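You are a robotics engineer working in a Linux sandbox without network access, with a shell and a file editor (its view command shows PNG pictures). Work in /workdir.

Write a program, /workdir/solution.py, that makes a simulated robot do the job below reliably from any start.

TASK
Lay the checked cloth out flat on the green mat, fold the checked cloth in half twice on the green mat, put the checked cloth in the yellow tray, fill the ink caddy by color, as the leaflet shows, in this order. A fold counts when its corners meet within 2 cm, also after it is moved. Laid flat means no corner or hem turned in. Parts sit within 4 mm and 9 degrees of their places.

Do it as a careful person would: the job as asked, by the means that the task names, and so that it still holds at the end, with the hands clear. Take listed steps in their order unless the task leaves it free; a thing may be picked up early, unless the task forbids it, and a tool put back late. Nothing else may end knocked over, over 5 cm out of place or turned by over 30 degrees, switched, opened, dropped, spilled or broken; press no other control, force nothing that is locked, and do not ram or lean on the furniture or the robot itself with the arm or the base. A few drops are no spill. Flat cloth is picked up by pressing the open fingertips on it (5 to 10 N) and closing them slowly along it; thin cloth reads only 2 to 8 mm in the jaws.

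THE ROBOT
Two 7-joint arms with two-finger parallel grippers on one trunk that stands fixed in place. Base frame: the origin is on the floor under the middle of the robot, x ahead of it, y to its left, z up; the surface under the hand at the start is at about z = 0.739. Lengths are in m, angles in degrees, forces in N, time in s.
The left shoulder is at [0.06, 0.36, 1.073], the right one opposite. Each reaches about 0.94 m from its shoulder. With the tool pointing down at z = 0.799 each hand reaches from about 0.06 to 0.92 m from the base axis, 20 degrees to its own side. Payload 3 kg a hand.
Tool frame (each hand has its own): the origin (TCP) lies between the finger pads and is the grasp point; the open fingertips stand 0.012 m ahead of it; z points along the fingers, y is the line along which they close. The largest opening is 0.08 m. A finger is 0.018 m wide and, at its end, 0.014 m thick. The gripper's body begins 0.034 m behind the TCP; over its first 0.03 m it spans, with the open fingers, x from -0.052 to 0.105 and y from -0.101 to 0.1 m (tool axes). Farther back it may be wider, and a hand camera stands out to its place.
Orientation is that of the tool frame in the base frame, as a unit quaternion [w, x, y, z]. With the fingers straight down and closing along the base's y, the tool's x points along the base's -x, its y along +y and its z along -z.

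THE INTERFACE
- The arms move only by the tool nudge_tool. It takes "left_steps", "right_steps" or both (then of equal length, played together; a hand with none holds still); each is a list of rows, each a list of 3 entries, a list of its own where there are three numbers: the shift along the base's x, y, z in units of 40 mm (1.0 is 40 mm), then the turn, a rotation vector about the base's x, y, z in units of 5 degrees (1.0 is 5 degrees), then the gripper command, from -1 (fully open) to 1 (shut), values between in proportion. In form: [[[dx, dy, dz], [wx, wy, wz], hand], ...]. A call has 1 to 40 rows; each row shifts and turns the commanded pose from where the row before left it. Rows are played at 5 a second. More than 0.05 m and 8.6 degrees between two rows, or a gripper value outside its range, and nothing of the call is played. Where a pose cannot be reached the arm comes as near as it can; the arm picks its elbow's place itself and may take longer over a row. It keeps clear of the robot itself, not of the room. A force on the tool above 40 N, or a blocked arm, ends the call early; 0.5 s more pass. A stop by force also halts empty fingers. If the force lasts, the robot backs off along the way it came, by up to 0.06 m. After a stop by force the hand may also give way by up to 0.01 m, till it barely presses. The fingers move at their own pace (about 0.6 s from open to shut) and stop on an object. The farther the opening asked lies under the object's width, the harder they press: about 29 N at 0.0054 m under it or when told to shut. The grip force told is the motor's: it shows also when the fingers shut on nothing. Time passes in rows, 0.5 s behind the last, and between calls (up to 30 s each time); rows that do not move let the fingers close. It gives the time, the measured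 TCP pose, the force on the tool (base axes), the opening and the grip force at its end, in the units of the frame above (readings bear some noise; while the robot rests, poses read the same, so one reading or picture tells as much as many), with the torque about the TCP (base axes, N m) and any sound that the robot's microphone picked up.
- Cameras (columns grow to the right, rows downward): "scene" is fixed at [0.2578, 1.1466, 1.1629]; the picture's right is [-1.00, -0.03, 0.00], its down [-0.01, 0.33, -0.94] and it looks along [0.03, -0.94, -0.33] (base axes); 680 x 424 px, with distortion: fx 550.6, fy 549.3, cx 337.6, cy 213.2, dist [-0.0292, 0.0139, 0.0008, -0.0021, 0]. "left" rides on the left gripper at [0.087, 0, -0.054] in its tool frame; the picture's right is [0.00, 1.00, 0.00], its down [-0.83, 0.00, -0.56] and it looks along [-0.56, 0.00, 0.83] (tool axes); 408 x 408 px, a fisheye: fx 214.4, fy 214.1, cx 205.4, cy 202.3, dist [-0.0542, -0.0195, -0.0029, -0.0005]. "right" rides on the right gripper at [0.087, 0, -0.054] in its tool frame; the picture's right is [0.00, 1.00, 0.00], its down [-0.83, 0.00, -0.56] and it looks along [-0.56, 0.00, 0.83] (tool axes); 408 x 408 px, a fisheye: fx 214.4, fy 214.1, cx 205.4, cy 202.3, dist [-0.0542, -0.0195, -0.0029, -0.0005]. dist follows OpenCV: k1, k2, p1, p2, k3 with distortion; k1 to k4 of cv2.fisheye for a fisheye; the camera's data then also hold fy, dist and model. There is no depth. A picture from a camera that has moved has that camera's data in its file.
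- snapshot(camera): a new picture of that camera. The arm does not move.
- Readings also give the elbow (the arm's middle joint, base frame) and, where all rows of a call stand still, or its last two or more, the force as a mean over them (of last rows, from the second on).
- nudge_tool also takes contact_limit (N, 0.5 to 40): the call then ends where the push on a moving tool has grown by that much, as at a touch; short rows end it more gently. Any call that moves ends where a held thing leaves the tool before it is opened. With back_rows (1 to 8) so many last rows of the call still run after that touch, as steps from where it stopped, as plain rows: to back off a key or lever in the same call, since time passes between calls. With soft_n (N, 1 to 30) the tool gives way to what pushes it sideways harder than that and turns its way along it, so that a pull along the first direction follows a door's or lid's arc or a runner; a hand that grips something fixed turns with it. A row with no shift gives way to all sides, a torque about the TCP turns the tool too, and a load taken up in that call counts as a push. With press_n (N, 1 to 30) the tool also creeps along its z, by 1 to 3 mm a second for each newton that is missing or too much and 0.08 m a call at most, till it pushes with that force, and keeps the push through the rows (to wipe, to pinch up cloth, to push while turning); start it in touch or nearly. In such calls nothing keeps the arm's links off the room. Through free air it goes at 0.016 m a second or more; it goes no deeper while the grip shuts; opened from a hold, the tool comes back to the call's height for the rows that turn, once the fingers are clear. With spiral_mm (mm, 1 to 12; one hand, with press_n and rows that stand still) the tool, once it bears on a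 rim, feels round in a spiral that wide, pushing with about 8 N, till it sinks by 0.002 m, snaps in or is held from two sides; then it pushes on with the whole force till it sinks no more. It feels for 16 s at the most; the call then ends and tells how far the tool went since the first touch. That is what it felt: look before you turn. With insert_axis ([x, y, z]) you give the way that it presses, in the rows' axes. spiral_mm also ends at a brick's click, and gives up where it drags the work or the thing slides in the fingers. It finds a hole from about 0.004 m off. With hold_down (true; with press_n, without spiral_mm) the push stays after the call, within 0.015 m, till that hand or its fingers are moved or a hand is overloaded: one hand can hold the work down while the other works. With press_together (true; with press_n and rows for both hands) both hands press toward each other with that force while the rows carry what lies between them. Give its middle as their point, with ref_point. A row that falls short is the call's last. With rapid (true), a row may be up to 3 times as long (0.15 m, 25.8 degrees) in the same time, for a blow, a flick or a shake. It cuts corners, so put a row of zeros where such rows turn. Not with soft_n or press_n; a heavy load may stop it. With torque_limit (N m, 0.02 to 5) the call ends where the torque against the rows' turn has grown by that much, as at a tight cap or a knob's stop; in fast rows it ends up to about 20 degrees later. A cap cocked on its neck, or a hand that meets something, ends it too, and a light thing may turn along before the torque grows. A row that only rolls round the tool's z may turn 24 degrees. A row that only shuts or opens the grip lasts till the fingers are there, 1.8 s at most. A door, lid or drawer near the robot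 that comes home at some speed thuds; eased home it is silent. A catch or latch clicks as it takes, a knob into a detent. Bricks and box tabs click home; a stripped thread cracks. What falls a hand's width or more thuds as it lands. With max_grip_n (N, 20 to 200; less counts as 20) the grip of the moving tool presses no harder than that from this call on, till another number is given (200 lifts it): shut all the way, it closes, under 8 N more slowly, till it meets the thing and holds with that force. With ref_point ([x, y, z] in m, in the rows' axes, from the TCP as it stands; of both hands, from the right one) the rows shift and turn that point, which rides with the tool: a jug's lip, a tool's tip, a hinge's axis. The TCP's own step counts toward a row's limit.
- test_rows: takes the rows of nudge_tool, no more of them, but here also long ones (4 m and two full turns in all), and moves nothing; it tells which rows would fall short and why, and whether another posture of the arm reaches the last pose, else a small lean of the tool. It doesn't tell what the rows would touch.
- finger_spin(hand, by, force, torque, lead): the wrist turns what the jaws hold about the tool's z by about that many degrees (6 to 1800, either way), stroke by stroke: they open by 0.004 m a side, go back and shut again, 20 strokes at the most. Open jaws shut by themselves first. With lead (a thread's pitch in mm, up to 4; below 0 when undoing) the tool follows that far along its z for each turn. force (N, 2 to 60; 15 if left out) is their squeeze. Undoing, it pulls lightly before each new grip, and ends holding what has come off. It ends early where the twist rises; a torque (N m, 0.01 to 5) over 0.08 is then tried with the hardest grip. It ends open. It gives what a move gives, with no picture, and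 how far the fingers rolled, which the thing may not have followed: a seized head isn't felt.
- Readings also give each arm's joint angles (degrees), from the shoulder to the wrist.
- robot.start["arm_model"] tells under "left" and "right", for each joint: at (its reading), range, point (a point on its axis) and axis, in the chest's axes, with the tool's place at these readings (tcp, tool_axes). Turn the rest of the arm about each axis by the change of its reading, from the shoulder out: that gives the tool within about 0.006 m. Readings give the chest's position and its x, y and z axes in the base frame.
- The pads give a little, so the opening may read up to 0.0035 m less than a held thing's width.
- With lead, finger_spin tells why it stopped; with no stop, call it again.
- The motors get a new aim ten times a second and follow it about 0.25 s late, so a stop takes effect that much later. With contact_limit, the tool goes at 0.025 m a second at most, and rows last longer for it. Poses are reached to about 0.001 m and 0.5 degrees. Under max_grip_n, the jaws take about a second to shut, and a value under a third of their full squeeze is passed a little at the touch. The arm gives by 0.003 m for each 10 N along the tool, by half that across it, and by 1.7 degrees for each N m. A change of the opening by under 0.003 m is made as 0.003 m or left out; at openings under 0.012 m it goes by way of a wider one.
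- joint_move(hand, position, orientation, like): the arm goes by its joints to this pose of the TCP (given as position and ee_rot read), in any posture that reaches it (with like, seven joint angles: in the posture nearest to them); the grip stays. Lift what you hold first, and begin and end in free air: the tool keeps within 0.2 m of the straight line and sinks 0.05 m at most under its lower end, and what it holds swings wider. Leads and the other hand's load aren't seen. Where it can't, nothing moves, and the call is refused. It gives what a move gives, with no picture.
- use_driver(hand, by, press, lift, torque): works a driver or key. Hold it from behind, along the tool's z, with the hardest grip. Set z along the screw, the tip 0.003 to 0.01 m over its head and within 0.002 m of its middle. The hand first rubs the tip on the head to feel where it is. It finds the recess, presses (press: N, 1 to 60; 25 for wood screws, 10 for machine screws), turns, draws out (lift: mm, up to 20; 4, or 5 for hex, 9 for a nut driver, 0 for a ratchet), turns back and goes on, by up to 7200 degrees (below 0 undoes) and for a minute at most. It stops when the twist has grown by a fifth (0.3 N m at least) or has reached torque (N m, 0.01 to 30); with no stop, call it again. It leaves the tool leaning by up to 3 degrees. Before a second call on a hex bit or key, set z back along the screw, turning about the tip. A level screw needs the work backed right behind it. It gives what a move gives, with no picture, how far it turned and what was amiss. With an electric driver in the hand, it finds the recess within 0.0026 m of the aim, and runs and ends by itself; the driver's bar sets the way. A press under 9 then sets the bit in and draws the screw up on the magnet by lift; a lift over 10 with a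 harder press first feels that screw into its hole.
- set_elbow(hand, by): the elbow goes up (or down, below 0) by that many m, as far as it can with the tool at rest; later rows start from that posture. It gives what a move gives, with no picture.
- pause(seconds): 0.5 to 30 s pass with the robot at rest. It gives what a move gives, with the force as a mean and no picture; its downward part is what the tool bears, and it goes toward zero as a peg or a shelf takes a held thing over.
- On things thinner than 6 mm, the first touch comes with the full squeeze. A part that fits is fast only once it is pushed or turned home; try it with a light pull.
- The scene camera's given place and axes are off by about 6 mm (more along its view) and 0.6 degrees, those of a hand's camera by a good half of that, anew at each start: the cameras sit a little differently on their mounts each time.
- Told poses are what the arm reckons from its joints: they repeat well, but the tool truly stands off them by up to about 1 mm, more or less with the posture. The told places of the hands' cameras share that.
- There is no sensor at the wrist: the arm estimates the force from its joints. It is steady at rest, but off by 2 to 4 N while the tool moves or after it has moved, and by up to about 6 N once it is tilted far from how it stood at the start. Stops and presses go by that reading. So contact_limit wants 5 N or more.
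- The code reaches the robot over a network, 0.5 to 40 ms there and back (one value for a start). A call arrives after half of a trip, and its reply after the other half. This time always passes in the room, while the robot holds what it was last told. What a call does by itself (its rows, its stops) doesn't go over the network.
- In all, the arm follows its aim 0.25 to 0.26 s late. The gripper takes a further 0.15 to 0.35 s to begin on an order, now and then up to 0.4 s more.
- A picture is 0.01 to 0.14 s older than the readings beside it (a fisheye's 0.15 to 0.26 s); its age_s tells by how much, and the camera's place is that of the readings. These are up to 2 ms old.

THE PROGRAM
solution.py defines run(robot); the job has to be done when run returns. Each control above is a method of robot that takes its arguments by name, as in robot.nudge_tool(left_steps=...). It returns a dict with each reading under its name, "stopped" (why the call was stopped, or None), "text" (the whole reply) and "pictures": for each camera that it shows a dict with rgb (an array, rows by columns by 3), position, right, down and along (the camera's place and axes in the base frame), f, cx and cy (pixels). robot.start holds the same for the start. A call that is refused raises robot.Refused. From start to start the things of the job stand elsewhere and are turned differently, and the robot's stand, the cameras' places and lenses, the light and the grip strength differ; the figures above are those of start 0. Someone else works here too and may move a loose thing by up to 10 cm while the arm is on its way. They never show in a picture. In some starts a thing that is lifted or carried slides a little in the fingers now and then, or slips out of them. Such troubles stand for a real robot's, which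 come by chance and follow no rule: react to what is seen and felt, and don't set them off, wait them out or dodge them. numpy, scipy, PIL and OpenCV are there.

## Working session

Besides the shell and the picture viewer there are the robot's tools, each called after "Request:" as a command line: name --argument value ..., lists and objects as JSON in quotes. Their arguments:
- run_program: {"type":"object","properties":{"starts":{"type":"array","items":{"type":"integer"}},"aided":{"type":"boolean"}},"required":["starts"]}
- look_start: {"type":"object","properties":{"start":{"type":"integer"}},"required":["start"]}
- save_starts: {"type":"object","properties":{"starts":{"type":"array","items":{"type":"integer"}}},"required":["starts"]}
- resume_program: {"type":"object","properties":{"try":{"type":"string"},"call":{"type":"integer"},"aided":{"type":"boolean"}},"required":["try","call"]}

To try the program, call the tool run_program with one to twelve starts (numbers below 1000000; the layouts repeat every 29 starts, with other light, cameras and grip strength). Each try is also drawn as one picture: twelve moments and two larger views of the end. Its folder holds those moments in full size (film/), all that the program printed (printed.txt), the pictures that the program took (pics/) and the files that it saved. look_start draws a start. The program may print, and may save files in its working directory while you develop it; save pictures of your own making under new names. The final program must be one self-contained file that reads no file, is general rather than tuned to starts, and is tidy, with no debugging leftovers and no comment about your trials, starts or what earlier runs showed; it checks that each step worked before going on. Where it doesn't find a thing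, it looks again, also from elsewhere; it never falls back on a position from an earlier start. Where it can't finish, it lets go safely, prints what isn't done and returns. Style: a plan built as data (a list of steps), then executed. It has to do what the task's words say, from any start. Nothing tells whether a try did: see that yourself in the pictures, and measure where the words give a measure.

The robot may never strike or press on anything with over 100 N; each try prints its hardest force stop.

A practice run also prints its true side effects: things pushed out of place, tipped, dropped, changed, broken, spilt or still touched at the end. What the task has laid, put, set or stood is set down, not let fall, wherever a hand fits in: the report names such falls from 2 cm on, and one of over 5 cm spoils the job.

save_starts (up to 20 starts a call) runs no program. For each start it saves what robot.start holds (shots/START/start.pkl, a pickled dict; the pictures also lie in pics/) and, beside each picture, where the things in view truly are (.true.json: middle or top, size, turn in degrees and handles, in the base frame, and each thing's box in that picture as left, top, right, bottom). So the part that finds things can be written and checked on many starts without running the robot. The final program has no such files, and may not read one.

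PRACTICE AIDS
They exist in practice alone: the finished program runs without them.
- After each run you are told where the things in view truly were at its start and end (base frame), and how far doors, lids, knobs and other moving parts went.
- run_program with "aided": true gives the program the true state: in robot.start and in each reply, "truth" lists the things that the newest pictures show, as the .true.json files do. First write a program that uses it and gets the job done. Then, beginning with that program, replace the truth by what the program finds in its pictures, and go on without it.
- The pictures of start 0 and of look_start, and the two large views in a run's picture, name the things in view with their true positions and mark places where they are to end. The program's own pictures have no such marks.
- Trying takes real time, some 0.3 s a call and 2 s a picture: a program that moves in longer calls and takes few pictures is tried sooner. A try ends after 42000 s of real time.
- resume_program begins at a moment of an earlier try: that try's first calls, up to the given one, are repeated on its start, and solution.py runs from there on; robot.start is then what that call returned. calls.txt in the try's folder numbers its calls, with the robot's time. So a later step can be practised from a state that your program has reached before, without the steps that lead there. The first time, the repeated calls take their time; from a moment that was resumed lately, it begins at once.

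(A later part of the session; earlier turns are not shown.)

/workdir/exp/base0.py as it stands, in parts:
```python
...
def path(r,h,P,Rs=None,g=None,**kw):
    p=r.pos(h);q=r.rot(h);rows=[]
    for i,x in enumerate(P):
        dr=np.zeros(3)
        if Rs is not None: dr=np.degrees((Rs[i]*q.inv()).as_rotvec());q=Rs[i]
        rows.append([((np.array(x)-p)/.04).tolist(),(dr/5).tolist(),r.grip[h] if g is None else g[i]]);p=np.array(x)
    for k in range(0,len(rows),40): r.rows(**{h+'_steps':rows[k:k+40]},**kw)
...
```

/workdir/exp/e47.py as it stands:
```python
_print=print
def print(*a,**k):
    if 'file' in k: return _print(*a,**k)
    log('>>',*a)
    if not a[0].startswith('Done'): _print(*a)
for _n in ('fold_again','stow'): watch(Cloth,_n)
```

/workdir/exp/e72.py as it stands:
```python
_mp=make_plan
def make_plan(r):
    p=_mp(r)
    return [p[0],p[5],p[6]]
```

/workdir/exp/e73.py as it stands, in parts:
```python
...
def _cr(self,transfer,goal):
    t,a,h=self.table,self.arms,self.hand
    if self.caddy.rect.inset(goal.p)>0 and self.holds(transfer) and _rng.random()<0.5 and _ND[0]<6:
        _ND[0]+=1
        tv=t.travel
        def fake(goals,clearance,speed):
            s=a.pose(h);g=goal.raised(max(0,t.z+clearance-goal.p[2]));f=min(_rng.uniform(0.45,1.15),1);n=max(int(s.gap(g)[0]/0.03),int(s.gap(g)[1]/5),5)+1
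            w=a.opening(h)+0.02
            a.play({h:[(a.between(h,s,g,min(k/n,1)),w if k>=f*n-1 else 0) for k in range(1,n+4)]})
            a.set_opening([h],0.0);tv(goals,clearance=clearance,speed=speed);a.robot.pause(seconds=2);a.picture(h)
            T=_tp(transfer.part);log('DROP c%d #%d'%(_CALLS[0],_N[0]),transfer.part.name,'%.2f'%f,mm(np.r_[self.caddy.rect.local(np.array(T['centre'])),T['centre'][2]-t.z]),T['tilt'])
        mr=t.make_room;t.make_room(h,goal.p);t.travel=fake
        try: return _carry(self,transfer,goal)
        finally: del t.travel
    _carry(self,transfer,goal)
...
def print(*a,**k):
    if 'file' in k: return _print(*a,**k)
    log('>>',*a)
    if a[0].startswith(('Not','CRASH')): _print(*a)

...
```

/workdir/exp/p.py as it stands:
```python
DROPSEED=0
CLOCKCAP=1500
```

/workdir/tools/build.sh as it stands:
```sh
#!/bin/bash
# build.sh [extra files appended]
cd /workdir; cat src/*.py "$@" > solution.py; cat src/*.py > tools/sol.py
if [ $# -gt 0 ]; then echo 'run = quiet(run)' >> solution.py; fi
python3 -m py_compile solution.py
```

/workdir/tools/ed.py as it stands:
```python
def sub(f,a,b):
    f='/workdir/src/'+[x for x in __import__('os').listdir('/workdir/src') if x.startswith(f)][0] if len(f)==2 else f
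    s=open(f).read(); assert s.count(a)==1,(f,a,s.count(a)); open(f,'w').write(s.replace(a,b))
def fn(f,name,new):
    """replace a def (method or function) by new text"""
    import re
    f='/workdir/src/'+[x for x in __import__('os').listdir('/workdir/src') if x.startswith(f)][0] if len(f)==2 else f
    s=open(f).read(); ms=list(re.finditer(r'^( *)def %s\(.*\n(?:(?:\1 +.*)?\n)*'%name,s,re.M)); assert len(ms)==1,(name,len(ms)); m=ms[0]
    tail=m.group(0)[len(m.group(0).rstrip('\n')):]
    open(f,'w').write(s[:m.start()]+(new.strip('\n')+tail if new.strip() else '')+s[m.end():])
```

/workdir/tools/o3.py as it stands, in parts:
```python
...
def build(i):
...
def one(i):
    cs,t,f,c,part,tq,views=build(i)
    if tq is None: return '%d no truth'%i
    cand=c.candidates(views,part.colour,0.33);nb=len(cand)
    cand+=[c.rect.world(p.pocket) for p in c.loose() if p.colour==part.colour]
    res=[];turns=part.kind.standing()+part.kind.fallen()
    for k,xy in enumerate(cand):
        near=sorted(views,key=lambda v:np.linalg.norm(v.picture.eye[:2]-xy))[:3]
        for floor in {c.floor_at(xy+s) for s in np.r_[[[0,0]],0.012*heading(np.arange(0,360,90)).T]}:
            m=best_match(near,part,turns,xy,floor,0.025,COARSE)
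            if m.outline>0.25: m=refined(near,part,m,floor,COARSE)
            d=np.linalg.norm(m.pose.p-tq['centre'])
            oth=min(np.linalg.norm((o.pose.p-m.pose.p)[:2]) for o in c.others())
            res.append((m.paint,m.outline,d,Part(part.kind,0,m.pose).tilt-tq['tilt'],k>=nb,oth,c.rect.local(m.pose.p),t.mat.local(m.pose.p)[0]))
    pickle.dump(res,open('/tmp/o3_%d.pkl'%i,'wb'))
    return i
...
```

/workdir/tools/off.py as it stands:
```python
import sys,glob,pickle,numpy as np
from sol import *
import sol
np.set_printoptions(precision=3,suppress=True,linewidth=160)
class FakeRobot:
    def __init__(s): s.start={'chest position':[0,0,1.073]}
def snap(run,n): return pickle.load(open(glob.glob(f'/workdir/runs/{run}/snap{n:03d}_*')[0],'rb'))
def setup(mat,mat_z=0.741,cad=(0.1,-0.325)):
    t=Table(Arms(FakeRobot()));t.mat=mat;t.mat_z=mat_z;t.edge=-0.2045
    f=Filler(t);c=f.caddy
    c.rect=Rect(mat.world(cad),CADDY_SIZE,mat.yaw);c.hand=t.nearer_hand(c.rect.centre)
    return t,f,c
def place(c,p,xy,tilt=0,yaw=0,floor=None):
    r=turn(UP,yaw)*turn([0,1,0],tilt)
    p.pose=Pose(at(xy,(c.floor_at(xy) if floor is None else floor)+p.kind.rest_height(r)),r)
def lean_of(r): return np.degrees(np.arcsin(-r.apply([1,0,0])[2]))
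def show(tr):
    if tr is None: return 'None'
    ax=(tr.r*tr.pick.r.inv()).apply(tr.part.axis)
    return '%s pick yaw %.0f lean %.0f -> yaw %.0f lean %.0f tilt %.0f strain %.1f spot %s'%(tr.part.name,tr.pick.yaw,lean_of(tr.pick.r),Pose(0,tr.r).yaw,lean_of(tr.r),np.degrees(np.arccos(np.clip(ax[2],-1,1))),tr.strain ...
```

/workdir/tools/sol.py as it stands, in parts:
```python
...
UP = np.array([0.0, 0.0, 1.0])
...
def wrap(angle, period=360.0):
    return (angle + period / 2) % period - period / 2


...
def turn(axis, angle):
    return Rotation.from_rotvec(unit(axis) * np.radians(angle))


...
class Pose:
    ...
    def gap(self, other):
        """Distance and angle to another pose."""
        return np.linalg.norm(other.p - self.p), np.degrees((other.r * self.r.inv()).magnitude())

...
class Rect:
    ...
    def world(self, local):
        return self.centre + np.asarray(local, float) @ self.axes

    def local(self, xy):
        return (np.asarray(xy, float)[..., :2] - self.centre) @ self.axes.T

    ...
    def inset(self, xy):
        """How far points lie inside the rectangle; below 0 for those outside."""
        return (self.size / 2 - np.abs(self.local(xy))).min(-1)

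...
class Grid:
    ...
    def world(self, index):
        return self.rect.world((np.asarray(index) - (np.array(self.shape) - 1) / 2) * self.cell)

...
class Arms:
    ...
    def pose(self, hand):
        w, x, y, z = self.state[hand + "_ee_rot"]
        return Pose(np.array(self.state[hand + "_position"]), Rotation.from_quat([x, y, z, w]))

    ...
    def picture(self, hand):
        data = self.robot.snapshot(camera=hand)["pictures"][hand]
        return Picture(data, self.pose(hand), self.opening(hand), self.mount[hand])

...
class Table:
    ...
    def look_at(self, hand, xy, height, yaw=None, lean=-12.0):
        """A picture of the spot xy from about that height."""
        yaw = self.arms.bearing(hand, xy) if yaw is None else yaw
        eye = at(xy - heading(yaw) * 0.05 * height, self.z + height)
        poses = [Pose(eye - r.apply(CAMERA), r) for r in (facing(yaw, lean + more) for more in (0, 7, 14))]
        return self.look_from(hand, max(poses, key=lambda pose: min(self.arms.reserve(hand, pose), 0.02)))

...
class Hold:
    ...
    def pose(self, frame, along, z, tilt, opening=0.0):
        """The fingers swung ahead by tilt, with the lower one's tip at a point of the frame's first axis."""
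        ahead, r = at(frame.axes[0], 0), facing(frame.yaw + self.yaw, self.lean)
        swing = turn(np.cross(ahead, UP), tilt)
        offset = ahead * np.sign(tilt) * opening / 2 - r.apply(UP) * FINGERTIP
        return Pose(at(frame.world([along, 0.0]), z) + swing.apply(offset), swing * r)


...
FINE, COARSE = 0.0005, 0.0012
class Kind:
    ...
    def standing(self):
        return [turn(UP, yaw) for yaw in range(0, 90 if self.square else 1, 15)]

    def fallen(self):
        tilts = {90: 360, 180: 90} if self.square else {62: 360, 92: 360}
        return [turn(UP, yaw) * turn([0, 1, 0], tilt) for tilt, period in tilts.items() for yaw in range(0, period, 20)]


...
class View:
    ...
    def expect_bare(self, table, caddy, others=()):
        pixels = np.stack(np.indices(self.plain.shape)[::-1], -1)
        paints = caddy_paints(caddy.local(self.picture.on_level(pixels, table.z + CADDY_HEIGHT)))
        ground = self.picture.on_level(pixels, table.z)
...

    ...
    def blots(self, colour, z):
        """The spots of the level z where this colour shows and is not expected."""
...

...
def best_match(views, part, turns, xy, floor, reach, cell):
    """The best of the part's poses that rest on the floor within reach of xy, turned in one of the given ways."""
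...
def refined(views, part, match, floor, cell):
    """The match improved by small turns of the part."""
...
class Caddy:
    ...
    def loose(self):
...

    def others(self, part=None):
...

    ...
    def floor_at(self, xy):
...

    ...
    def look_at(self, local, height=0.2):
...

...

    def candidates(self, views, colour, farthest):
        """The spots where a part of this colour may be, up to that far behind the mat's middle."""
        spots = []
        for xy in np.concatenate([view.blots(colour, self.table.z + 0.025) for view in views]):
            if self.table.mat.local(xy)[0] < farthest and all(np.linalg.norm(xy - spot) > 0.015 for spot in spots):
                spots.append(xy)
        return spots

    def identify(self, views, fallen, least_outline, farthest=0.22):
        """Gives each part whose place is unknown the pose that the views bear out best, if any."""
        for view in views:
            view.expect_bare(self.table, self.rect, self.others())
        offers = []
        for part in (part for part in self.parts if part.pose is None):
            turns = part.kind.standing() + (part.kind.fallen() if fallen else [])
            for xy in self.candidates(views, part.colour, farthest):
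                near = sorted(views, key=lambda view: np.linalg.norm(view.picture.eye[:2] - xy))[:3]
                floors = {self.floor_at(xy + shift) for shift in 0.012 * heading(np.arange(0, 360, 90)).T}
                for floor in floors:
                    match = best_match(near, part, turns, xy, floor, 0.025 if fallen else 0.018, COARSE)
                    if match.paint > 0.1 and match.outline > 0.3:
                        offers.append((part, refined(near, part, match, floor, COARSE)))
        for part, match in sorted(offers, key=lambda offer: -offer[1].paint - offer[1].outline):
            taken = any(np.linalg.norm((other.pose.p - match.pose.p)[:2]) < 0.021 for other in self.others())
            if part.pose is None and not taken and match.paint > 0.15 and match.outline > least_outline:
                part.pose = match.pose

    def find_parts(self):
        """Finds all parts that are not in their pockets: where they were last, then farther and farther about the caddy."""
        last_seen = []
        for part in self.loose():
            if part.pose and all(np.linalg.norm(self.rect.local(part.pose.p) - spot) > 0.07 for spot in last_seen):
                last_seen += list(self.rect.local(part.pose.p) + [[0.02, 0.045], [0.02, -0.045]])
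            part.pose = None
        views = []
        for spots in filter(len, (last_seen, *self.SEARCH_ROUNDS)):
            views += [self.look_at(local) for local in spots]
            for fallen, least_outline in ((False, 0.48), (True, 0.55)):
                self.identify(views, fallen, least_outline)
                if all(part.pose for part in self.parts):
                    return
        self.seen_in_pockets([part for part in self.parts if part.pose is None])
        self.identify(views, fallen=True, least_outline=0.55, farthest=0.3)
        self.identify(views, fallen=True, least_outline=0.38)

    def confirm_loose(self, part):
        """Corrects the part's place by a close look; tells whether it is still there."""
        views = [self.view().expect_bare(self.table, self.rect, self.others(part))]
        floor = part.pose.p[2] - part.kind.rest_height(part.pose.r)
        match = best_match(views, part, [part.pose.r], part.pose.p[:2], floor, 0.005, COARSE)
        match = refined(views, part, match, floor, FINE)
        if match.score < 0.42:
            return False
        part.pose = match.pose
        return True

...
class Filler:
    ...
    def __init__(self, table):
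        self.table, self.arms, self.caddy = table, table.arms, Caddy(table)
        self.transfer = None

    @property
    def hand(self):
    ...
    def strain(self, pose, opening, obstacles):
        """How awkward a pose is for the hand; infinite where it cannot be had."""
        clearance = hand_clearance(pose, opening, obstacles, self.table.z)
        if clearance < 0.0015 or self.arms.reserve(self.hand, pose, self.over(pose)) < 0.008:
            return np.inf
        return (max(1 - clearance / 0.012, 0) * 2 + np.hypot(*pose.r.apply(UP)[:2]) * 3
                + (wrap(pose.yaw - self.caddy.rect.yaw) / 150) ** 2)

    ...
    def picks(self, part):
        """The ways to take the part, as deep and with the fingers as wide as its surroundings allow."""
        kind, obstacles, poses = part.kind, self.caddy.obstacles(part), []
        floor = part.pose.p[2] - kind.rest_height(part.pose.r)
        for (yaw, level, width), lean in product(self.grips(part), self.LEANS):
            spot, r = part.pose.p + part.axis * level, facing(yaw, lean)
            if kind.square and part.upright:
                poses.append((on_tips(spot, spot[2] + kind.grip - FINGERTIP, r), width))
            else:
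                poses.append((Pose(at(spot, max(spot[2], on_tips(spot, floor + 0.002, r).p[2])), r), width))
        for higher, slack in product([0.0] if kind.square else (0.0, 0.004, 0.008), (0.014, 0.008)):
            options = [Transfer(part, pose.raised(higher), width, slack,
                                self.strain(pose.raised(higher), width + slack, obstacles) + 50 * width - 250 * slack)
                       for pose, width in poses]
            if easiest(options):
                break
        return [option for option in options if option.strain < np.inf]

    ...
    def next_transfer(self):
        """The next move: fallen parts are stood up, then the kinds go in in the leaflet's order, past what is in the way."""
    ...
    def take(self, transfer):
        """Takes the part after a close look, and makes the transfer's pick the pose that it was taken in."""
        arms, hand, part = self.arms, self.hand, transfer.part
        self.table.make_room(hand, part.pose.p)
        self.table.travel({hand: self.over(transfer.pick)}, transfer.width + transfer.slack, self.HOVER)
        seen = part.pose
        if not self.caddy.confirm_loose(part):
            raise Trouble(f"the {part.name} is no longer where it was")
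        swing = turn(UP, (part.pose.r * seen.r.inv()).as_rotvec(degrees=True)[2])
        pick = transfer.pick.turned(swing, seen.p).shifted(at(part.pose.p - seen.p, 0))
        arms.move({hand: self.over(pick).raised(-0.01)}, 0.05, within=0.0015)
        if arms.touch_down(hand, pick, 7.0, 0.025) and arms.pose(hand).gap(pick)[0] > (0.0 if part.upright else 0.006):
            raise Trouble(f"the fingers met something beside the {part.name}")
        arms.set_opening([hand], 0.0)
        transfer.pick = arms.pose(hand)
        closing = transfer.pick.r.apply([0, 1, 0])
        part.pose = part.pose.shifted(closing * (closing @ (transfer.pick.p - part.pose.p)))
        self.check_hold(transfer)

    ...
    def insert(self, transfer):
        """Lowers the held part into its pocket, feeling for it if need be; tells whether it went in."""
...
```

```bash
cd /workdir && python3 - <<'EOF'
import sys
sys.path.insert(0,'tools')
from ed import *
fn('80','candidates','''    def candidates(self, views, colour, farthest):
        """The spots where a part of this colour shows, up to that far behind the mat's middle."""
        spots = []
        for xy in np.concatenate([view.blots(colour, self.table.z + 0.025) for view in views]):
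            if self.table.mat.local(xy)[0] < farthest and all(np.linalg.norm(xy - spot) > 0.015 for spot in spots):
                spots.append(xy)
        return spots

    def matches(self, views, part, xy, fallen):
        """The poses near xy in which the part can rest and which the views do not gainsay. Only the caddy props it aslant."""
        near = sorted(views, key=lambda view: np.linalg.norm(view.picture.eye[:2] - xy))[:3]
        propped = self.rect.inset(xy) > -0.03
        turns = part.kind.standing() + (part.kind.fallen(propped) if fallen else [])
        for floor in {self.floor_at(xy + shift) for shift in 0.012 * np.r_[[[0, 0]], np.eye(2), -np.eye(2)]}:
            match = best_match(near, part, turns, xy, floor, 0.025 if fallen else 0.018, COARSE)
            if match.score > 0.33:
                match = refined(near, part, match, floor, COARSE)
                if propped or not 8 < replace(part, pose=match.pose).tilt < 83:
                    yield match
''')
fn('80','identify','''    def identify(self, views, fallen, last_resort=False):
        """Gives each part whose place is unknown the pose that the views bear out best, if any.

        As a last resort less evidence will do, and the pockets count in which the part's colour would not show.
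        """
        least_paint, least_outline = (-0.1, 0.38) if last_resort else (0.15, 0.55 if fallen else 0.48)
        for view in views:
            view.expect_bare(self.table, self.rect, self.others())
        offers = []
        for part in (part for part in self.parts if part.pose is None):
            spots = self.candidates(views, part.colour, 0.33 if last_resort else 0.22)
            spots += [self.rect.world(other.pocket) for other in self.loose() if last_resort and other.colour == part.colour]
            offers += [(part, match) for xy in spots for match in self.matches(views, part, xy, fallen)]
        for part, match in sorted(offers, key=lambda offer: -offer[1].outline - (0.15 if last_resort else 1) * offer[1].paint):
            taken = any(np.linalg.norm((other.pose.p - match.pose.p)[:2]) < 0.021 for other in self.others())
            if part.pose is None and not taken and match.paint > least_paint and match.outline > least_outline:
                part.pose = match.pose
''')
sub('80','''            for fallen, least_outline in ((False, 0.48), (True, 0.55)):
                self.identify(views, fallen, least_outline)
''','''            for fallen in (False, True):
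                self.identify(views, fallen)
''')
sub('80','''        self.identify(views, fallen=True, least_outline=0.55, farthest=0.3)
        self.identify(views, fallen=True, least_outline=0.38)
''','''        self.identify(views + [self.look_at((0.1, 0.0), 0.28)], fallen=True, last_resort=True)
''')
sub('80','if match.score < 0.42:','if max(match.score, match.outline) < 0.42:')
fn('70','fallen','''    def fallen(self, propped):
        tilts = {90: 360, 180: 90} if self.square else {92: 360, 62: 360 * propped, 112: 360 * propped}
        return [turn(UP, yaw) * turn([0, 1, 0], tilt) for tilt, period in tilts.items() for yaw in range(0, period, 20)]
''')
sub('80','''        self.transfer = None
''','''        self.transfer = None
        self.blocked = []
''')
sub('80','''        return (max(1 - clearance / 0.012, 0) * 2 + np.hypot(*pose.r.apply(UP)[:2]) * 3
                + (wrap(pose.yaw - self.caddy.rect.yaw) / 150) ** 2)''','''        failures = sum(np.all(np.less(pose.gap(pick), (0.015, 25))) for pick in self.blocked)
        return (max(1 - clearance / 0.012, 0) * 2 + np.hypot(*pose.r.apply(UP)[:2]) * 3 + 5 * failures
                + (wrap(pose.yaw - self.caddy.rect.yaw) / 150) ** 2)''')
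sub('80',''' and arms.pose(hand).gap(pick)[0] > (0.0 if part.upright else 0.006):
''',''' and arms.pose(hand).gap(pick)[0] > (0.002 if part.kind.square else 0.006):
            self.blocked.append(pick)
''')
sub('80',"+ 50 * width - 250 * slack)","+ 50 * width + 0.03 / slack)")
EOF
tools/build.sh; cat > tools/o5.py <<'EOF'
from o3 import *
def two(i):
    cs,t,f,c,part,tq,views=build(i)
    for st,a in enumerate(((False,),(True,),(True,True))):
        c.identify(views,*a)
        if part.pose: break
    if not part.pose: return '%d:NONE'%i
    d=np.linalg.norm(part.pose.p-tq['centre']);e=part.tilt-tq['tilt']
    try: tr=f.next_transfer();w='' if tr.part is part else '[%s first]'%tr.part.name;w+='E' if tr.width>0.04 else ''
    except Trouble as ex: w='[noway]'
    return '%d:%d%s%s'%(i,st,'' if d<0.005 and abs(e)<10 else '(d%d t%d)'%(d*1000,e),w)
if __name__=='__main__':
    with Pool(2) as p: print(*p.map(two,[int(a) for a in sys.argv[1:]] or range(len(cases)),1))
EOF
cd tools; export OMP_NUM_THREADS=1 OPENBLAS_NUM_THREADS=1; time timeout 570 python3 o5.py 0 2 5 8 9 11 15 20 22 23 24 27 31 32 34 36 37 38 39 43 44 45 51 55 56 57 58 59 61 62
```

```text
0:2 2:2 5:0 8:2E 9:1[yellow refill first] 11:2 15:1 20:2 22:0 23:0 24:1E 27:2 31:0 32:0 34:2[yellow refill first] 36:2 37:2 38:0 39:1 43:2 44:1 45:0 51:2 55:0 56:2[yellow refill first] 57:NONE 58:1 59:1 61:2 62:0
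real	5m40.579s
user	10m43.798s
sys	0m2.498s
```

```bash
cd /workdir && sed -i 's/_rng.random()<0.5 and _ND\[0\]<6/_rng.random()<0.35 and _ND[0]<4/; s/_rng.uniform(0.45,1.15)/_rng.uniform(0.25,1.1)/' exp/e73.py && printf 'DROPSEED=1\nCLOCKCAP=1600\n' > exp/p.py && tools/build.sh exp/dev.py exp/devc.py exp/devp.py exp/e47.py exp/e72.py exp/p.py exp/e73.py
```

```text
(no output)
```

Request:
run_program --starts '[229,231,235,237,239,241,242,243]' --aided true

```text
start 229: the program ran to its end; ended at 1412 s after 623 calls; force stops 0; side effects: none; picture: runs/124_start229/film.png
truly, at the start (base frame, m): checked cloth middle [0.393, 0.458, 0.737], its own corners [[0.274, 0.605, 0.68], [0.306, 0.305, 0.676], [0.548, 0.322, 0.747], [0.519, 0.623, 0.745]], 85% lying open; green mat top [0.545, 0.117, 0.746], turned -84.0 degrees; yellow tray top [0.726, 0.465, 0.748], turned -116.0 degrees; pink ink cube middle [0.457, -0.342, 0.754], turned -34.0 degrees; pink dauber middle [0.512, -0.288, 0.77], turned -55.0 degrees; pink ink refill middle [0.548, -0.207, 0.774], turned -167.0 degrees; yellow ink cube middle [0.426, -0.268, 0.754], turned -28.0 degrees; yellow dauber middle [0.499, -0.142, 0.77], turned -63.0 degrees; yellow ink refill middle [0.551, -0.151, 0.774], turned 86.0 degrees; blue ink cube middle [0.422, -0.158, 0.754], turned 155.0 degrees; blue dauber middle [0.508, -0.227, 0.77], turned -87.0 degrees; blue ink refill middle [0.566, -0.264, 0.774], turned 89.0 degrees; oak ink caddy middle [0.677, -0.196, 0.755], turned -84.0 degrees; ink caddy leaflet middle [0.917, 0.018, 0.876], turned -92.0 degrees; yellow tray middle [0.726, 0.465, 0.758], turned -116.0 degrees
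truly, at the end (base frame, m): checked cloth middle [0.393, 0.458, 0.737], its own corners [[0.274, 0.605, 0.68], [0.306, 0.305, 0.676], [0.548, 0.322, 0.747], [0.519, 0.623, 0.745]], 85% lying open; green mat top [0.545, 0.117, 0.746], turned -84.0 degrees; yellow tray top [0.726, 0.465, 0.748], turned -116.0 degrees; pink ink cube middle [0.457, -0.342, 0.754], turned -34.0 degrees; pink dauber middle [0.512, -0.288, 0.77], turned -55.0 degrees; pink ink refill middle [0.548, -0.207, 0.774], turned -167.0 degrees; yellow ink cube middle [0.426, -0.268, 0.754], turned -28.0 degrees; yellow dauber middle [0.499, -0.142, 0.77], turned -63.0 degrees; yellow ink refill middle [0.551, -0.151, 0.774], turned 86.0 degrees; blue ink cube middle [0.422, -0.158, 0.754], turned 155.0 degrees; blue dauber middle [0.508, -0.227, 0.77], turned -87.0 degrees; blue ink refill middle [0.538, -0.084, 0.757], turned -176.0 degrees; folded blue baby t-shirt middle [0.477, 0.707, 0.772]; folded blue baby t-shirt middle [0.472, 0.701, 0.753]; oak ink caddy middle [0.677, -0.196, 0.755], turned -84.0 degrees; yellow tray middle [0.726, 0.465, 0.758], turned -116.0 degrees
Not done: fill the ink caddy by colour

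start 231: the program ran to its end; ended at 1676 s after 787 calls; force stops 0; side effects: none; picture: runs/124_start231/film.png
truly, at the start (base frame, m): checked cloth middle [0.561, 0.33, 0.733], its own corners [[0.45, 0.495, 0.686], [0.463, 0.194, 0.663], [0.694, 0.171, 0.742], [0.709, 0.473, 0.74]], 86% lying open; green mat top [0.681, -0.002, 0.741], turned -89.0 degrees; yellow tray top [0.885, 0.338, 0.743], turned -117.0 degrees; pink ink cube middle [0.545, -0.325, 0.75], turned 58.0 degrees; pink dauber middle [0.663, -0.229, 0.765], turned 109.0 degrees; pink ink refill middle [0.644, -0.383, 0.769], turned -14.0 degrees; yellow ink cube middle [0.53, -0.384, 0.75], turned -159.0 degrees; yellow dauber middle [0.637, -0.281, 0.765], turned -81.0 degrees; yellow ink refill middle [0.645, -0.325, 0.769], turned -84.0 degrees; blue ink cube middle [0.546, -0.264, 0.75], turned -85.0 degrees; blue dauber middle [0.602, -0.33, 0.765], turned -84.0 degrees; blue ink refill middle [0.671, -0.447, 0.769], turned 120.0 degrees; oak ink caddy middle [0.785, -0.325, 0.75], turned -89.0 degrees; folded blue baby t-shirt middle [0.664, 0.592, 0.768]; folded blue baby t-shirt middle [0.659, 0.586, 0.749]; yellow tray middle [0.885, 0.338, 0.753], turned -117.0 degrees
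truly, at the end (base frame, m): checked cloth middle [0.561, 0.33, 0.733], its own corners [[0.45, 0.495, 0.686], [0.463, 0.194, 0.663], [0.694, 0.171, 0.742], [0.709, 0.473, 0.74]], 86% lying open; green mat top [0.681, -0.002, 0.741], turned -89.0 degrees; yellow tray top [0.885, 0.338, 0.743], turned -117.0 degrees; pink ink cube middle [0.545, -0.325, 0.75], turned 58.0 degrees; pink dauber middle [0.583, 0.065, 0.767], turned 39.0 degrees; pink ink refill middle [0.837, -0.27, 0.782], turned -88.0 degrees; yellow ink cube middle [0.53, -0.384, 0.75], turned -159.0 degrees; yellow dauber middle [0.637, -0.282, 0.765], turned -81.0 degrees; yellow ink refill middle [0.595, -0.11, 0.771], turned -95.0 degrees; blue ink cube middle [0.546, -0.265, 0.75], turned -85.0 degrees; blue dauber middle [0.602, -0.33, 0.765], turned -84.0 degrees; blue ink refill middle [0.658, -0.251, 0.75], turned 85.0 degrees; oak ink caddy middle [0.785, -0.325, 0.75], turned -89.0 degrees; folded blue baby t-shirt middle [0.664, 0.592, 0.768]; folded blue baby t-shirt middle [0.659, 0.586, 0.749]; blue album page middle [0.837, -0.719, 0.744], turned -90.0 degrees
CRASH RuntimeError('clock cap') [('attempt', 2135), ('act', 2369), ('fill', 2098), ('_nt2', 2383)]

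start 235: the program ran to its end; ended at 956 s after 544 calls; force stops 0; side effects: none; picture: runs/124_start235/film.png
truly, at the start (base frame, m): checked cloth middle [0.618, 0.273, 0.731], its own corners [[0.529, 0.449, 0.682], [0.5, 0.151, 0.663], [0.731, 0.099, 0.741], [0.784, 0.397, 0.738]], 86% lying open; green mat top [0.689, -0.094, 0.739], turned -97.0 degrees; yellow tray top [0.88, 0.222, 0.741], turned -109.0 degrees; pink ink cube middle [0.485, -0.4, 0.747], turned -158.0 degrees; pink dauber middle [0.611, -0.484, 0.763], turned 113.0 degrees; pink ink refill middle [0.617, -0.405, 0.767], turned 163.0 degrees; yellow ink cube middle [0.472, -0.463, 0.747], turned 125.0 degrees; yellow dauber middle [0.621, -0.361, 0.763], turned 176.0 degrees; yellow ink refill middle [0.545, -0.464, 0.767], turned 87.0 degrees; blue ink cube middle [0.533, -0.348, 0.747], turned -96.0 degrees; blue dauber middle [0.569, -0.409, 0.763], turned -173.0 degrees; blue ink refill middle [0.641, -0.309, 0.767], turned 3.0 degrees; oak ink caddy middle [0.749, -0.428, 0.748], turned -97.0 degrees
truly, at the end (base frame, m): checked cloth middle [0.618, 0.273, 0.731], its own corners [[0.529, 0.449, 0.682], [0.5, 0.151, 0.663], [0.731, 0.099, 0.741], [0.784, 0.397, 0.738]], 86% lying open; green mat top [0.689, -0.094, 0.739], turned -97.0 degrees; pink ink cube middle [0.704, -0.368, 0.76], turned -96.0 degrees; pink dauber middle [0.759, -0.375, 0.776], turned 138.0 degrees; pink ink refill middle [0.808, -0.38, 0.78], turned 103.0 degrees; yellow ink cube middle [0.698, -0.422, 0.76], turned 82.0 degrees; yellow dauber middle [0.753, -0.43, 0.776], turned -91.0 degrees; yellow ink refill middle [0.802, -0.434, 0.78], turned -59.0 degrees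; blue ink cube middle [0.692, -0.476, 0.76], turned -97.0 degrees; blue dauber middle [0.747, -0.482, 0.776], turned -148.0 degrees; blue ink refill middle [0.796, -0.488, 0.78], turned 62.0 degrees

start 237: the program ran to its end; ended at 1259 s after 728 calls; force stops 0; side effects: none; picture: runs/124_start237/film.png
truly, at the start (base frame, m): checked cloth middle [0.365, 0.325, 0.732], its own corners [[0.281, 0.491, 0.668], [0.256, 0.192, 0.665], [0.488, 0.16, 0.743], [0.519, 0.461, 0.741]], 83% lying open; green mat top [0.449, -0.013, 0.742], turned -96.0 degrees; yellow tray top [0.659, 0.288, 0.744], turned -105.0 degrees; pink ink cube middle [0.335, -0.282, 0.75], turned 35.0 degrees; pink dauber middle [0.379, -0.371, 0.766], turned 0.0 degrees; pink ink refill middle [0.405, -0.255, 0.77], turned 51.0 degrees; yellow ink cube middle [0.23, -0.397, 0.75], turned 109.0 degrees; yellow dauber middle [0.276, -0.313, 0.766], turned -92.0 degrees; yellow ink refill middle [0.304, -0.402, 0.77], turned 77.0 degrees; blue ink cube middle [0.276, -0.242, 0.75], turned -88.0 degrees; blue dauber middle [0.33, -0.348, 0.766], turned 88.0 degrees; blue ink refill middle [0.223, -0.264, 0.77], turned -114.0 degrees; oak ink caddy middle [0.512, -0.346, 0.751], turned -96.0 degrees; yellow tray middle [0.659, 0.288, 0.754], turned -105.0 degrees; ink caddy leaflet middle [0.771, -0.235, 0.873], turned -90.0 degrees; folded blue baby t-shirt middle [0.505, 0.579, 0.769]
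truly, at the end (base frame, m): checked cloth middle [0.365, 0.325, 0.732], its own corners [[0.281, 0.491, 0.668], [0.256, 0.192, 0.665], [0.488, 0.16, 0.743], [0.519, 0.461, 0.741]], 83% lying open; green mat top [0.449, -0.013, 0.742], turned -96.0 degrees; yellow tray top [0.659, 0.288, 0.744], turned -105.0 degrees; pink ink cube middle [0.468, -0.292, 0.763], turned 174.0 degrees; pink dauber middle [0.524, -0.297, 0.779], turned -105.0 degrees; pink ink refill middle [0.574, -0.302, 0.783], turned 52.0 degrees; yellow ink cube middle [0.465, -0.346, 0.763], turned 174.0 degrees; yellow dauber middle [0.519, -0.349, 0.779], turned -159.0 degrees; yellow ink refill middle [0.568, -0.354, 0.783], turned -102.0 degrees; blue ink cube middle [0.46, -0.399, 0.763], turned 175.0 degrees; blue dauber middle [0.513, -0.403, 0.779], turned -174.0 degrees; blue ink refill middle [0.562, -0.408, 0.783], turned -105.0 degrees; oak ink caddy middle [0.515, -0.35, 0.751], turned -95.0 degrees; folded blue baby t-shirt middle [0.505, 0.579, 0.769]; folded blue baby t-shirt middle [0.499, 0.573, 0.749]; yellow tray middle [0.659, 0.288, 0.754], turned -105.0 degrees

start 239: the program ran to its end; ended at 929 s after 380 calls; force stops 0; side effects: none; picture: runs/124_start239/film.png
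truly, at the start (base frame, m): checked cloth middle [0.627, 0.322, 0.735], its own corners [[0.534, 0.498, 0.689], [0.515, 0.198, 0.665], [0.743, 0.15, 0.744], [0.79, 0.449, 0.742]], 86% lying open; green mat top [0.715, -0.021, 0.743], turned -94.0 degrees; yellow tray top [0.883, 0.296, 0.745], turned -95.0 degrees; pink ink cube middle [0.62, -0.446, 0.752], turned -3.0 degrees; pink dauber middle [0.556, -0.294, 0.767], turned -155.0 degrees; pink ink refill middle [0.558, -0.361, 0.771], turned -154.0 degrees; yellow ink cube middle [0.538, -0.417, 0.752], turned -50.0 degrees; yellow dauber middle [0.646, -0.24, 0.767], turned 27.0 degrees; yellow ink refill middle [0.625, -0.372, 0.771], turned -96.0 degrees; blue ink cube middle [0.67, -0.396, 0.752], turned -172.0 degrees; blue dauber middle [0.661, -0.32, 0.767], turned 61.0 degrees; blue ink refill middle [0.673, -0.448, 0.771], turned -91.0 degrees; oak ink caddy middle [0.787, -0.352, 0.752], turned -94.0 degrees
truly, at the end (base frame, m): checked cloth middle [0.627, 0.322, 0.735], its own corners [[0.534, 0.498, 0.689], [0.515, 0.198, 0.665], [0.743, 0.15, 0.744], [0.79, 0.449, 0.742]], 86% lying open; green mat top [0.715, -0.021, 0.743], turned -94.0 degrees; yellow tray top [0.883, 0.296, 0.745], turned -95.0 degrees; pink ink cube middle [0.62, -0.446, 0.752], turned -3.0 degrees; pink dauber middle [0.811, -0.296, 0.774], turned -110.0 degrees; pink ink refill middle [0.848, -0.306, 0.785], turned 174.0 degrees; yellow ink cube middle [0.538, -0.417, 0.752], turned -50.0 degrees; yellow dauber middle [0.646, -0.24, 0.767], turned 27.0 degrees; yellow ink refill middle [0.84, -0.357, 0.784], turned -66.0 degrees; blue ink cube middle [0.67, -0.396, 0.752], turned -172.0 degrees; blue dauber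 middle [0.661, -0.32, 0.767], turned 61.0 degrees; blue ink refill middle [0.836, -0.411, 0.784], turned -151.0 degrees
Not done: fill the ink caddy by colour

start 241: the program ran to its end; ended at 1314 s after 638 calls; force stops 0; side effects: none; picture: runs/124_start241/film.png
truly, at the start (base frame, m): checked cloth middle [0.47, 0.434, 0.748], its own corners [[0.359, 0.582, 0.684], [0.361, 0.284, 0.698], [0.622, 0.301, 0.751], [0.596, 0.592, 0.78]], 84% lying open; green mat top [0.583, 0.126, 0.75], turned -89.0 degrees; yellow tray top [0.675, 0.472, 0.752], turned -92.0 degrees; pink ink cube middle [0.425, -0.186, 0.758], turned -110.0 degrees; pink dauber middle [0.496, -0.255, 0.774], turned -93.0 degrees; pink ink refill middle [0.486, -0.195, 0.778], turned -4.0 degrees; yellow ink cube middle [0.438, -0.264, 0.758], turned 162.0 degrees; yellow dauber middle [0.559, -0.132, 0.774], turned -91.0 degrees; yellow ink refill middle [0.503, -0.094, 0.778], turned 106.0 degrees; blue ink cube middle [0.435, -0.12, 0.758], turned 167.0 degrees; blue dauber middle [0.567, -0.188, 0.774], turned 41.0 degrees; blue ink refill middle [0.551, -0.246, 0.778], turned -86.0 degrees; oak ink caddy middle [0.683, -0.198, 0.759], turned -89.0 degrees; yellow tray middle [0.675, 0.472, 0.762], turned -92.0 degrees; ink caddy leaflet middle [0.921, 0.01, 0.88], turned -100.0 degrees
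truly, at the end (base frame, m): checked cloth middle [0.47, 0.434, 0.748], its own corners [[0.359, 0.582, 0.684], [0.361, 0.284, 0.698], [0.622, 0.301, 0.751], [0.596, 0.592, 0.78]], 84% lying open; green mat top [0.583, 0.126, 0.75], turned -89.0 degrees; yellow tray top [0.675, 0.472, 0.752], turned -92.0 degrees; pink ink cube middle [0.631, -0.145, 0.771], turned -90.0 degrees; pink dauber middle [0.686, -0.143, 0.787], turned -92.0 degrees; pink ink refill middle [0.736, -0.143, 0.791], turned 27.0 degrees; yellow ink cube middle [0.631, -0.199, 0.771], turned -179.0 degrees; yellow dauber middle [0.686, -0.197, 0.787], turned -89.0 degrees; yellow ink refill middle [0.736, -0.198, 0.791], turned 167.0 degrees; blue ink cube middle [0.632, -0.253, 0.771], turned -179.0 degrees; blue dauber middle [0.687, -0.252, 0.787], turned 70.0 degrees; blue ink refill middle [0.738, -0.252, 0.791], turned -113.0 degrees; folded blue baby t-shirt middle [0.572, 0.72, 0.776]; folded blue baby t-shirt middle [0.567, 0.714, 0.757]; yellow tray middle [0.675, 0.472, 0.762], turned -92.0 degrees; oak ink caddy middle [0.683, -0.198, 0.759], turned -89.0 degrees

start 242: the program ran to its end; ended at 966 s after 559 calls; force stops 0; side effects: none; picture: runs/124_start242/film.png
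truly, at the start (base frame, m): checked cloth middle [0.359, 0.494, 0.74], its own corners [[0.254, 0.656, 0.688], [0.271, 0.356, 0.664], [0.497, 0.341, 0.751], [0.5, 0.643, 0.749]], 84% lying open; green mat top [0.503, 0.151, 0.75], turned -86.0 degrees; yellow tray top [0.648, 0.495, 0.752], turned -95.0 degrees; pink ink cube middle [0.348, -0.173, 0.758], turned 76.0 degrees; pink dauber middle [0.487, -0.238, 0.774], turned -99.0 degrees; pink ink refill middle [0.493, -0.184, 0.778], turned -78.0 degrees; yellow ink cube middle [0.368, -0.25, 0.758], turned -133.0 degrees; yellow dauber middle [0.421, -0.089, 0.774], turned 131.0 degrees; yellow ink refill middle [0.409, -0.186, 0.778], turned -143.0 degrees; blue ink cube middle [0.36, -0.088, 0.758], turned -47.0 degrees; blue dauber middle [0.486, -0.133, 0.774], turned -53.0 degrees; blue ink refill middle [0.404, -0.142, 0.778], turned -93.0 degrees; yellow tray middle [0.648, 0.495, 0.762], turned -95.0 degrees; oak ink caddy middle [0.623, -0.166, 0.759], turned -86.0 degrees; folded blue baby t-shirt middle [0.456, 0.744, 0.777]; folded blue baby t-shirt middle [0.451, 0.737, 0.757]
truly, at the end (base frame, m): checked cloth middle [0.359, 0.494, 0.74], its own corners [[0.254, 0.656, 0.688], [0.271, 0.356, 0.664], [0.497, 0.341, 0.751], [0.5, 0.643, 0.749]], 84% lying open; green mat top [0.503, 0.151, 0.75], turned -86.0 degrees; yellow tray top [0.648, 0.495, 0.752], turned -95.0 degrees; pink ink cube middle [0.568, -0.116, 0.771], turned 94.0 degrees; pink dauber middle [0.624, -0.112, 0.787], turned -112.0 degrees; pink ink refill middle [0.672, -0.108, 0.791], turned -41.0 degrees; yellow ink cube middle [0.572, -0.17, 0.771], turned 94.0 degrees; yellow dauber middle [0.628, -0.165, 0.787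], turned 176.0 degrees; yellow ink refill middle [0.678, -0.162, 0.791], turned -143.0 degrees; blue ink cube middle [0.576, -0.224, 0.771], turned -86.0 degrees; blue dauber middle [0.631, -0.22, 0.787], turned -53.0 degrees; blue ink refill middle [0.681, -0.217, 0.791], turned -13.0 degrees; folded blue baby t-shirt middle [0.456, 0.744, 0.777]; folded blue baby t-shirt middle [0.451, 0.737, 0.757]; oak ink caddy middle [0.623, -0.166, 0.759], turned -86.0 degrees; yellow tray middle [0.648, 0.495, 0.762], turned -95.0 degrees

start 243: the program did not end by itself; ended at 376 s after 206 calls; force stops 0; side effects: none; picture: runs/124_start243/film.png
truly, at the start (base frame, m): checked cloth middle [0.451, 0.392, 0.727], its own corners [[0.341, 0.535, 0.66], [0.342, 0.234, 0.686], [0.607, 0.255, 0.735], [0.579, 0.556, 0.733]], 90% lying open; green mat top [0.561, 0.062, 0.734], turned -90.0 degrees; yellow tray top [0.708, 0.434, 0.736], turned -95.0 degrees; pink ink cube middle [0.409, -0.253, 0.742], turned -110.0 degrees; pink dauber middle [0.539, -0.321, 0.758], turned -89.0 degrees; pink ink refill middle [0.546, -0.223, 0.762], turned -165.0 degrees; yellow ink cube middle [0.428, -0.386, 0.742], turned -45.0 degrees; yellow dauber middle [0.524, -0.156, 0.759], turned 158.0 degrees; yellow ink refill middle [0.519, -0.278, 0.762], turned -167.0 degrees; blue ink cube middle [0.468, -0.154, 0.744], turned -49.0 degrees; blue dauber middle [0.49, -0.22, 0.758], turned -7.0 degrees; blue ink refill middle [0.426, -0.324, 0.762], turned 34.0 degrees; oak ink caddy middle [0.658, -0.263, 0.743], turned -90.0 degrees; yellow tray middle [0.708, 0.434, 0.746], turned -95.0 degrees; folded blue baby t-shirt middle [0.557, 0.657, 0.761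]; folded blue baby t-shirt middle [0.551, 0.65, 0.741]
truly, at the end (base frame, m): checked cloth middle [0.451, 0.392, 0.727], its own corners [[0.341, 0.535, 0.66], [0.342, 0.234, 0.686], [0.607, 0.255, 0.735], [0.579, 0.556, 0.733]], 90% lying open; green mat top [0.561, 0.062, 0.734], turned -90.0 degrees; yellow tray top [0.708, 0.434, 0.736], turned -95.0 degrees; pink ink cube middle [0.409, -0.253, 0.742], turned -110.0 degrees; pink dauber middle [0.539, -0.321, 0.758], turned -89.0 degrees; pink ink refill middle [0.546, -0.223, 0.762], turned -165.0 degrees; yellow ink cube middle [0.428, -0.386, 0.742], turned -45.0 degrees; yellow dauber middle [0.524, -0.156, 0.759], turned 158.0 degrees; yellow ink refill middle [0.519, -0.278, 0.762], turned -167.0 degrees; blue ink cube middle [0.468, -0.154, 0.744], turned -49.0 degrees; blue dauber middle [0.49, -0.22, 0.758], turned -7.0 degrees; blue ink refill middle [0.471, 0.003, 0.745], turned 131.0 degrees; oak ink caddy middle [0.658, -0.263, 0.743], turned -90.0 degrees; ink caddy leaflet middle [0.903, 0.0, 0.865], turned -94.0 degrees; folded blue baby t-shirt middle [0.557, 0.657, 0.761]; folded blue baby t-shirt middle [0.551, 0.65, 0.741]
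```

```bash
cd /workdir; for s in 229 231 239 243; do echo "== $s"; grep -v "seated\|caddy \[\|set down" runs/124_start$s/log.txt | sed -n '5,$p' | sed -E 's/\[-?[0-2],-?[0-2],-?[0-2]\] ?//g' | cut -c1-120 | head -34; done; cat runs/124_start243/printed.txt | tail -5; tail -3 runs/124_start243/calls.txt | cut -c1-200;  tail -2 runs/124_start243/moves.txt | cut -c1-200
```

```text
== 229
127 c83 #35 blue refill True 0.36 0.70 yaw -39 lean -7
DROP c92 #36 blue refill 0.95 [76,-66,33] 90
>> Trouble: the blue refill is not in the fingers as it should be
254 c157 #67 parts tilt 88/90 
  T blue refill w22 s14 yaw 142 lean -50 -> 42 -48 strain 81.2 [-90,-100]
281 c161 #68 blue refill True tilt 93/90 0.59 0.79 yaw 142 lean -50
428 c234 #99 parts tilt 91/90 
  T blue refill w22 s14 yaw 41 lean 20 -> 102 -56 strain 15.1 [-90,-100]
461 c236 #100 blue refill True tilt 87/90 0.78 0.69 yaw 42 lean 21
666 c308 #131 parts 
699 c310 #132 blue refill True 0.44 0.72 yaw 6 lean 0
   !! 706.5 lift.move.glide stopped in row 4 (right hand): the held thing left the tool; the commanded pose is now the m
>> Trouble: the blue refill is not in the fingers as it should be
863 c386 #165 parts tilt 90/90 
  T blue refill w22 s14 yaw 80 lean -40 -> -17 27 strain 17.8 [-90,-100]
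883 c388 #166 blue refill True tilt 94/90 0.87 0.75 yaw 80 lean -40
1049 c461 #197 parts tilt 89/90 
  T blue refill w22 s14 yaw -28 lean -39 -> -17 27 strain 18.8 [-90,-100]
1077 c463 #198 blue refill True tilt 91/90 0.87 0.78 yaw -28 lean -40
1219 c535 #229 parts tilt 90/90 
  T blue refill w22 s14 yaw 164 lean 21 -> 102 -56 strain 15.1 [-90,-100]
1241 c537 #230 blue refill True tilt 90/90 0.80 0.75 yaw 164 lean 21
1374 c609 #261 parts 
1391 c611 #262 blue refill True 0.45 0.72 yaw 6 lean 0
   !! 1400.3 travel.move.glide stopped in row 6 (right hand): the held thing left the tool; the commanded pose is now th
>> Trouble: the blue refill is not in the fingers as it should be
>> Done: take the hands clear
>> Not done: fill the ink caddy by colour
== 231
91 c53 #22 blue refill True 0.46 0.58 yaw 106 lean -0
   !! 97.8 lift.move.glide stopped in row 4 (right hand): the held thing left the tool; the commanded pose is now the me
>> Trouble: the blue refill is not in the fingers as it should be
120 c79 #31 parts 
130 c81 #32 blue refill True 0.47 0.58 yaw 106 lean -0
DROP c90 #33 blue refill 0.75 [12,-40,34] 88
>> Trouble: the blue refill is not in the fingers as it should be
181 c115 #45 parts tilt 86/88 
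  T blue refill w22 s14 yaw 40 lean 0 -> -152 -3 strain 74.9 [-90,-80]
189 c117 #46 blue refill True tilt 90/88 0.34 0.75 yaw 40 lean -0
   !! 198.1 travel.move.glide stopped in row 9 (right hand): the held thing left the tool; the commanded pose is now the
308 c186 #75 parts tilt 92/90 tilt 95/95 
  T blue refill w60 s8 yaw -91 lean 0 -> -62 0 strain 80.0 [-90,-80]
334 c188 #76 blue refill True tilt 92/90 0.83 0.71 yaw -92 lean 0
>> Trouble: the fingers met something beside the blue refill
489 c253 #106 parts tilt 92/90 tilt 96/95 
523 c255 #107 pink refill True 0.82 0.64 yaw 76 lean 7
546 c269 #110 yellow refill True 0.69 0.65 yaw -29 lean -0
DROP c279 #111 yellow refill 0.81 [-60,-55,33] 95
>> Trouble: the yellow refill is not in the fingers as it should be
717 c352 #144 parts tilt 92/95 tilt 92/90 tilt 93/95 
  T yellow refill w22 s14 yaw 122 lean -40 -> 27 27 strain 21.0 [-90,-80]
750 c354 #145 yellow refill True tilt 98/95 0.86 0.77 yaw 122 lean -40
920 c431 #176 parts tilt 92/90 tilt 92/90 tilt 96/95 
  T yellow refill w22 s14 yaw -152 lean 21 -> -62 -56 strain 15.8 [-90,-80]
939 c433 #177 yellow refill True tilt 87/90 0.87 0.82 yaw -152 lean 21
   !! 954.8 travel.move.glide stopped in row 13 (right hand): the held thing left the tool; the commanded pose is now th
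1120 c507 #208 parts tilt 89/90 tilt 96/90 tilt 95/95 
  T yellow refill w22 s14 yaw 136 lean 21 -> -62 -56 strain 14.6 [-90,-80]
1147 c509 #209 yellow refill True tilt 89/90 0.87 0.80 yaw 136 lean 21
1287 c584 #240 parts tilt 92/90 tilt 96/95 
  T pink dauber w52 s14 yaw 38 lean 7 -> 128 -3 strain 80.9 [-90,60]
1300 c586 #241 pink dauber True tilt 96/95 0.87 0.49 yaw 38 lean 7
1356 c624 #254 parts tilt 93/90 tilt 96/95 
== 239
166 c89 #39 pink refill True 0.78 0.64 yaw 25 lean 7
187 c103 #42 yellow refill True 0.80 0.71 yaw -35 lean -0
206 c117 #45 blue refill True 0.37 0.73 yaw 55 lean -0
226 c131 #48 pink dauber True 0.89 0.71 yaw -5 lean -0
DROP c141 #49 pink dauber 1.00 [19,59,33] 78
>> Trouble: the pink dauber is not in the fingers as it should be
417 c222 #86 parts NONE [1,0,-3] tilt 82/78 
>> Trouble: the pink refill is not to be seen
655 c296 #120 parts NONE [2,0,-3] tilt 82/78 
>> Trouble: the pink refill is not to be seen
885 c370 #154 parts NONE [1,0,-3] tilt 82/78 
>> Trouble: the pink refill is not to be seen
>> Done: take the hands clear
>> Not done: fill the ink caddy by colour
== 243
109 c66 #28 blue refill True 0.14 0.72 yaw 46 lean 0
DROP c76 #29 blue refill 0.75 [-50,-17,34] 90
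>> Trouble: the blue refill is not in the fingers as it should be
221 c138 #58 parts tilt 88/90 tilt 0/5 
  T blue refill w22 s14 yaw -87 lean 0 -> 41 0 strain 75.0 [-90,-60]
242 c140 #59 blue refill True tilt 90/90 0.50 0.79 yaw -88 lean -0
204 356.9 s snapshot
205 376.1 s nudge_tool
206 376.2 s snapshot
356.9 617 look_from.travel.move.glide {} ('right', 6, array([ 0.5234, -0.5949,  0.8604]), array([ 0.5236, -0.5944,  0.8604]), '0.4', 0.08, 0.0, [-0.3, -0.6, 0.1], [-17.6, 19.4, -7.9, 125.1, -3.8, 46.7
376.1 676 look_from.travel.move.glide {} ('right', 11, array([ 0.7208, -0.264 ,  0.8804]), array([ 0.7208, -0.2637,  0.8804]), '0.2', 0.08, 0.1, [-2.4, -1.3, 0.2], [3.7, 40.2, 5.3, 86.1, -1.8, 65.9, 9
```

```bash
cd /workdir && ls runs/124_start243 | grep -v snap; free -m; cat /sys/fs/cgroup/memory.max /sys/fs/cgroup/memory.events /sys/fs/cgroup/memory.peak 2>/dev/null; dmesg 2>/dev/null | tail -5; for s in 229 231 235 237 239 241 242 243; do stat -c '%y' runs/124_start$s/snap001* runs/124_start$s/moves.txt | cut -c12-19 | tr '\n' ' '; awk '{if ($2-p>m) m=$2-p; p=$2} END {print "max gap", m}' runs/124_start$s/moves.txt; done
```

```text
calls.txt
film
film.png
log.txt
moves.txt
pics
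printed.txt
solution.py
               total        used        free      shared  buff/cache   available
Mem:            3984         404        3022          13         831        3580
Swap:              0           0           0
17:57:07 18:32:59 max gap 169
17:57:07 18:35:56 max gap 123
17:57:05 18:21:29 max gap 178
17:57:04 18:26:52 max gap 180
17:57:34 18:27:19 max gap 220
17:57:07 18:33:56 max gap 257
17:57:35 18:24:00 max gap 224
17:57:05 18:08:20 max gap 71
```

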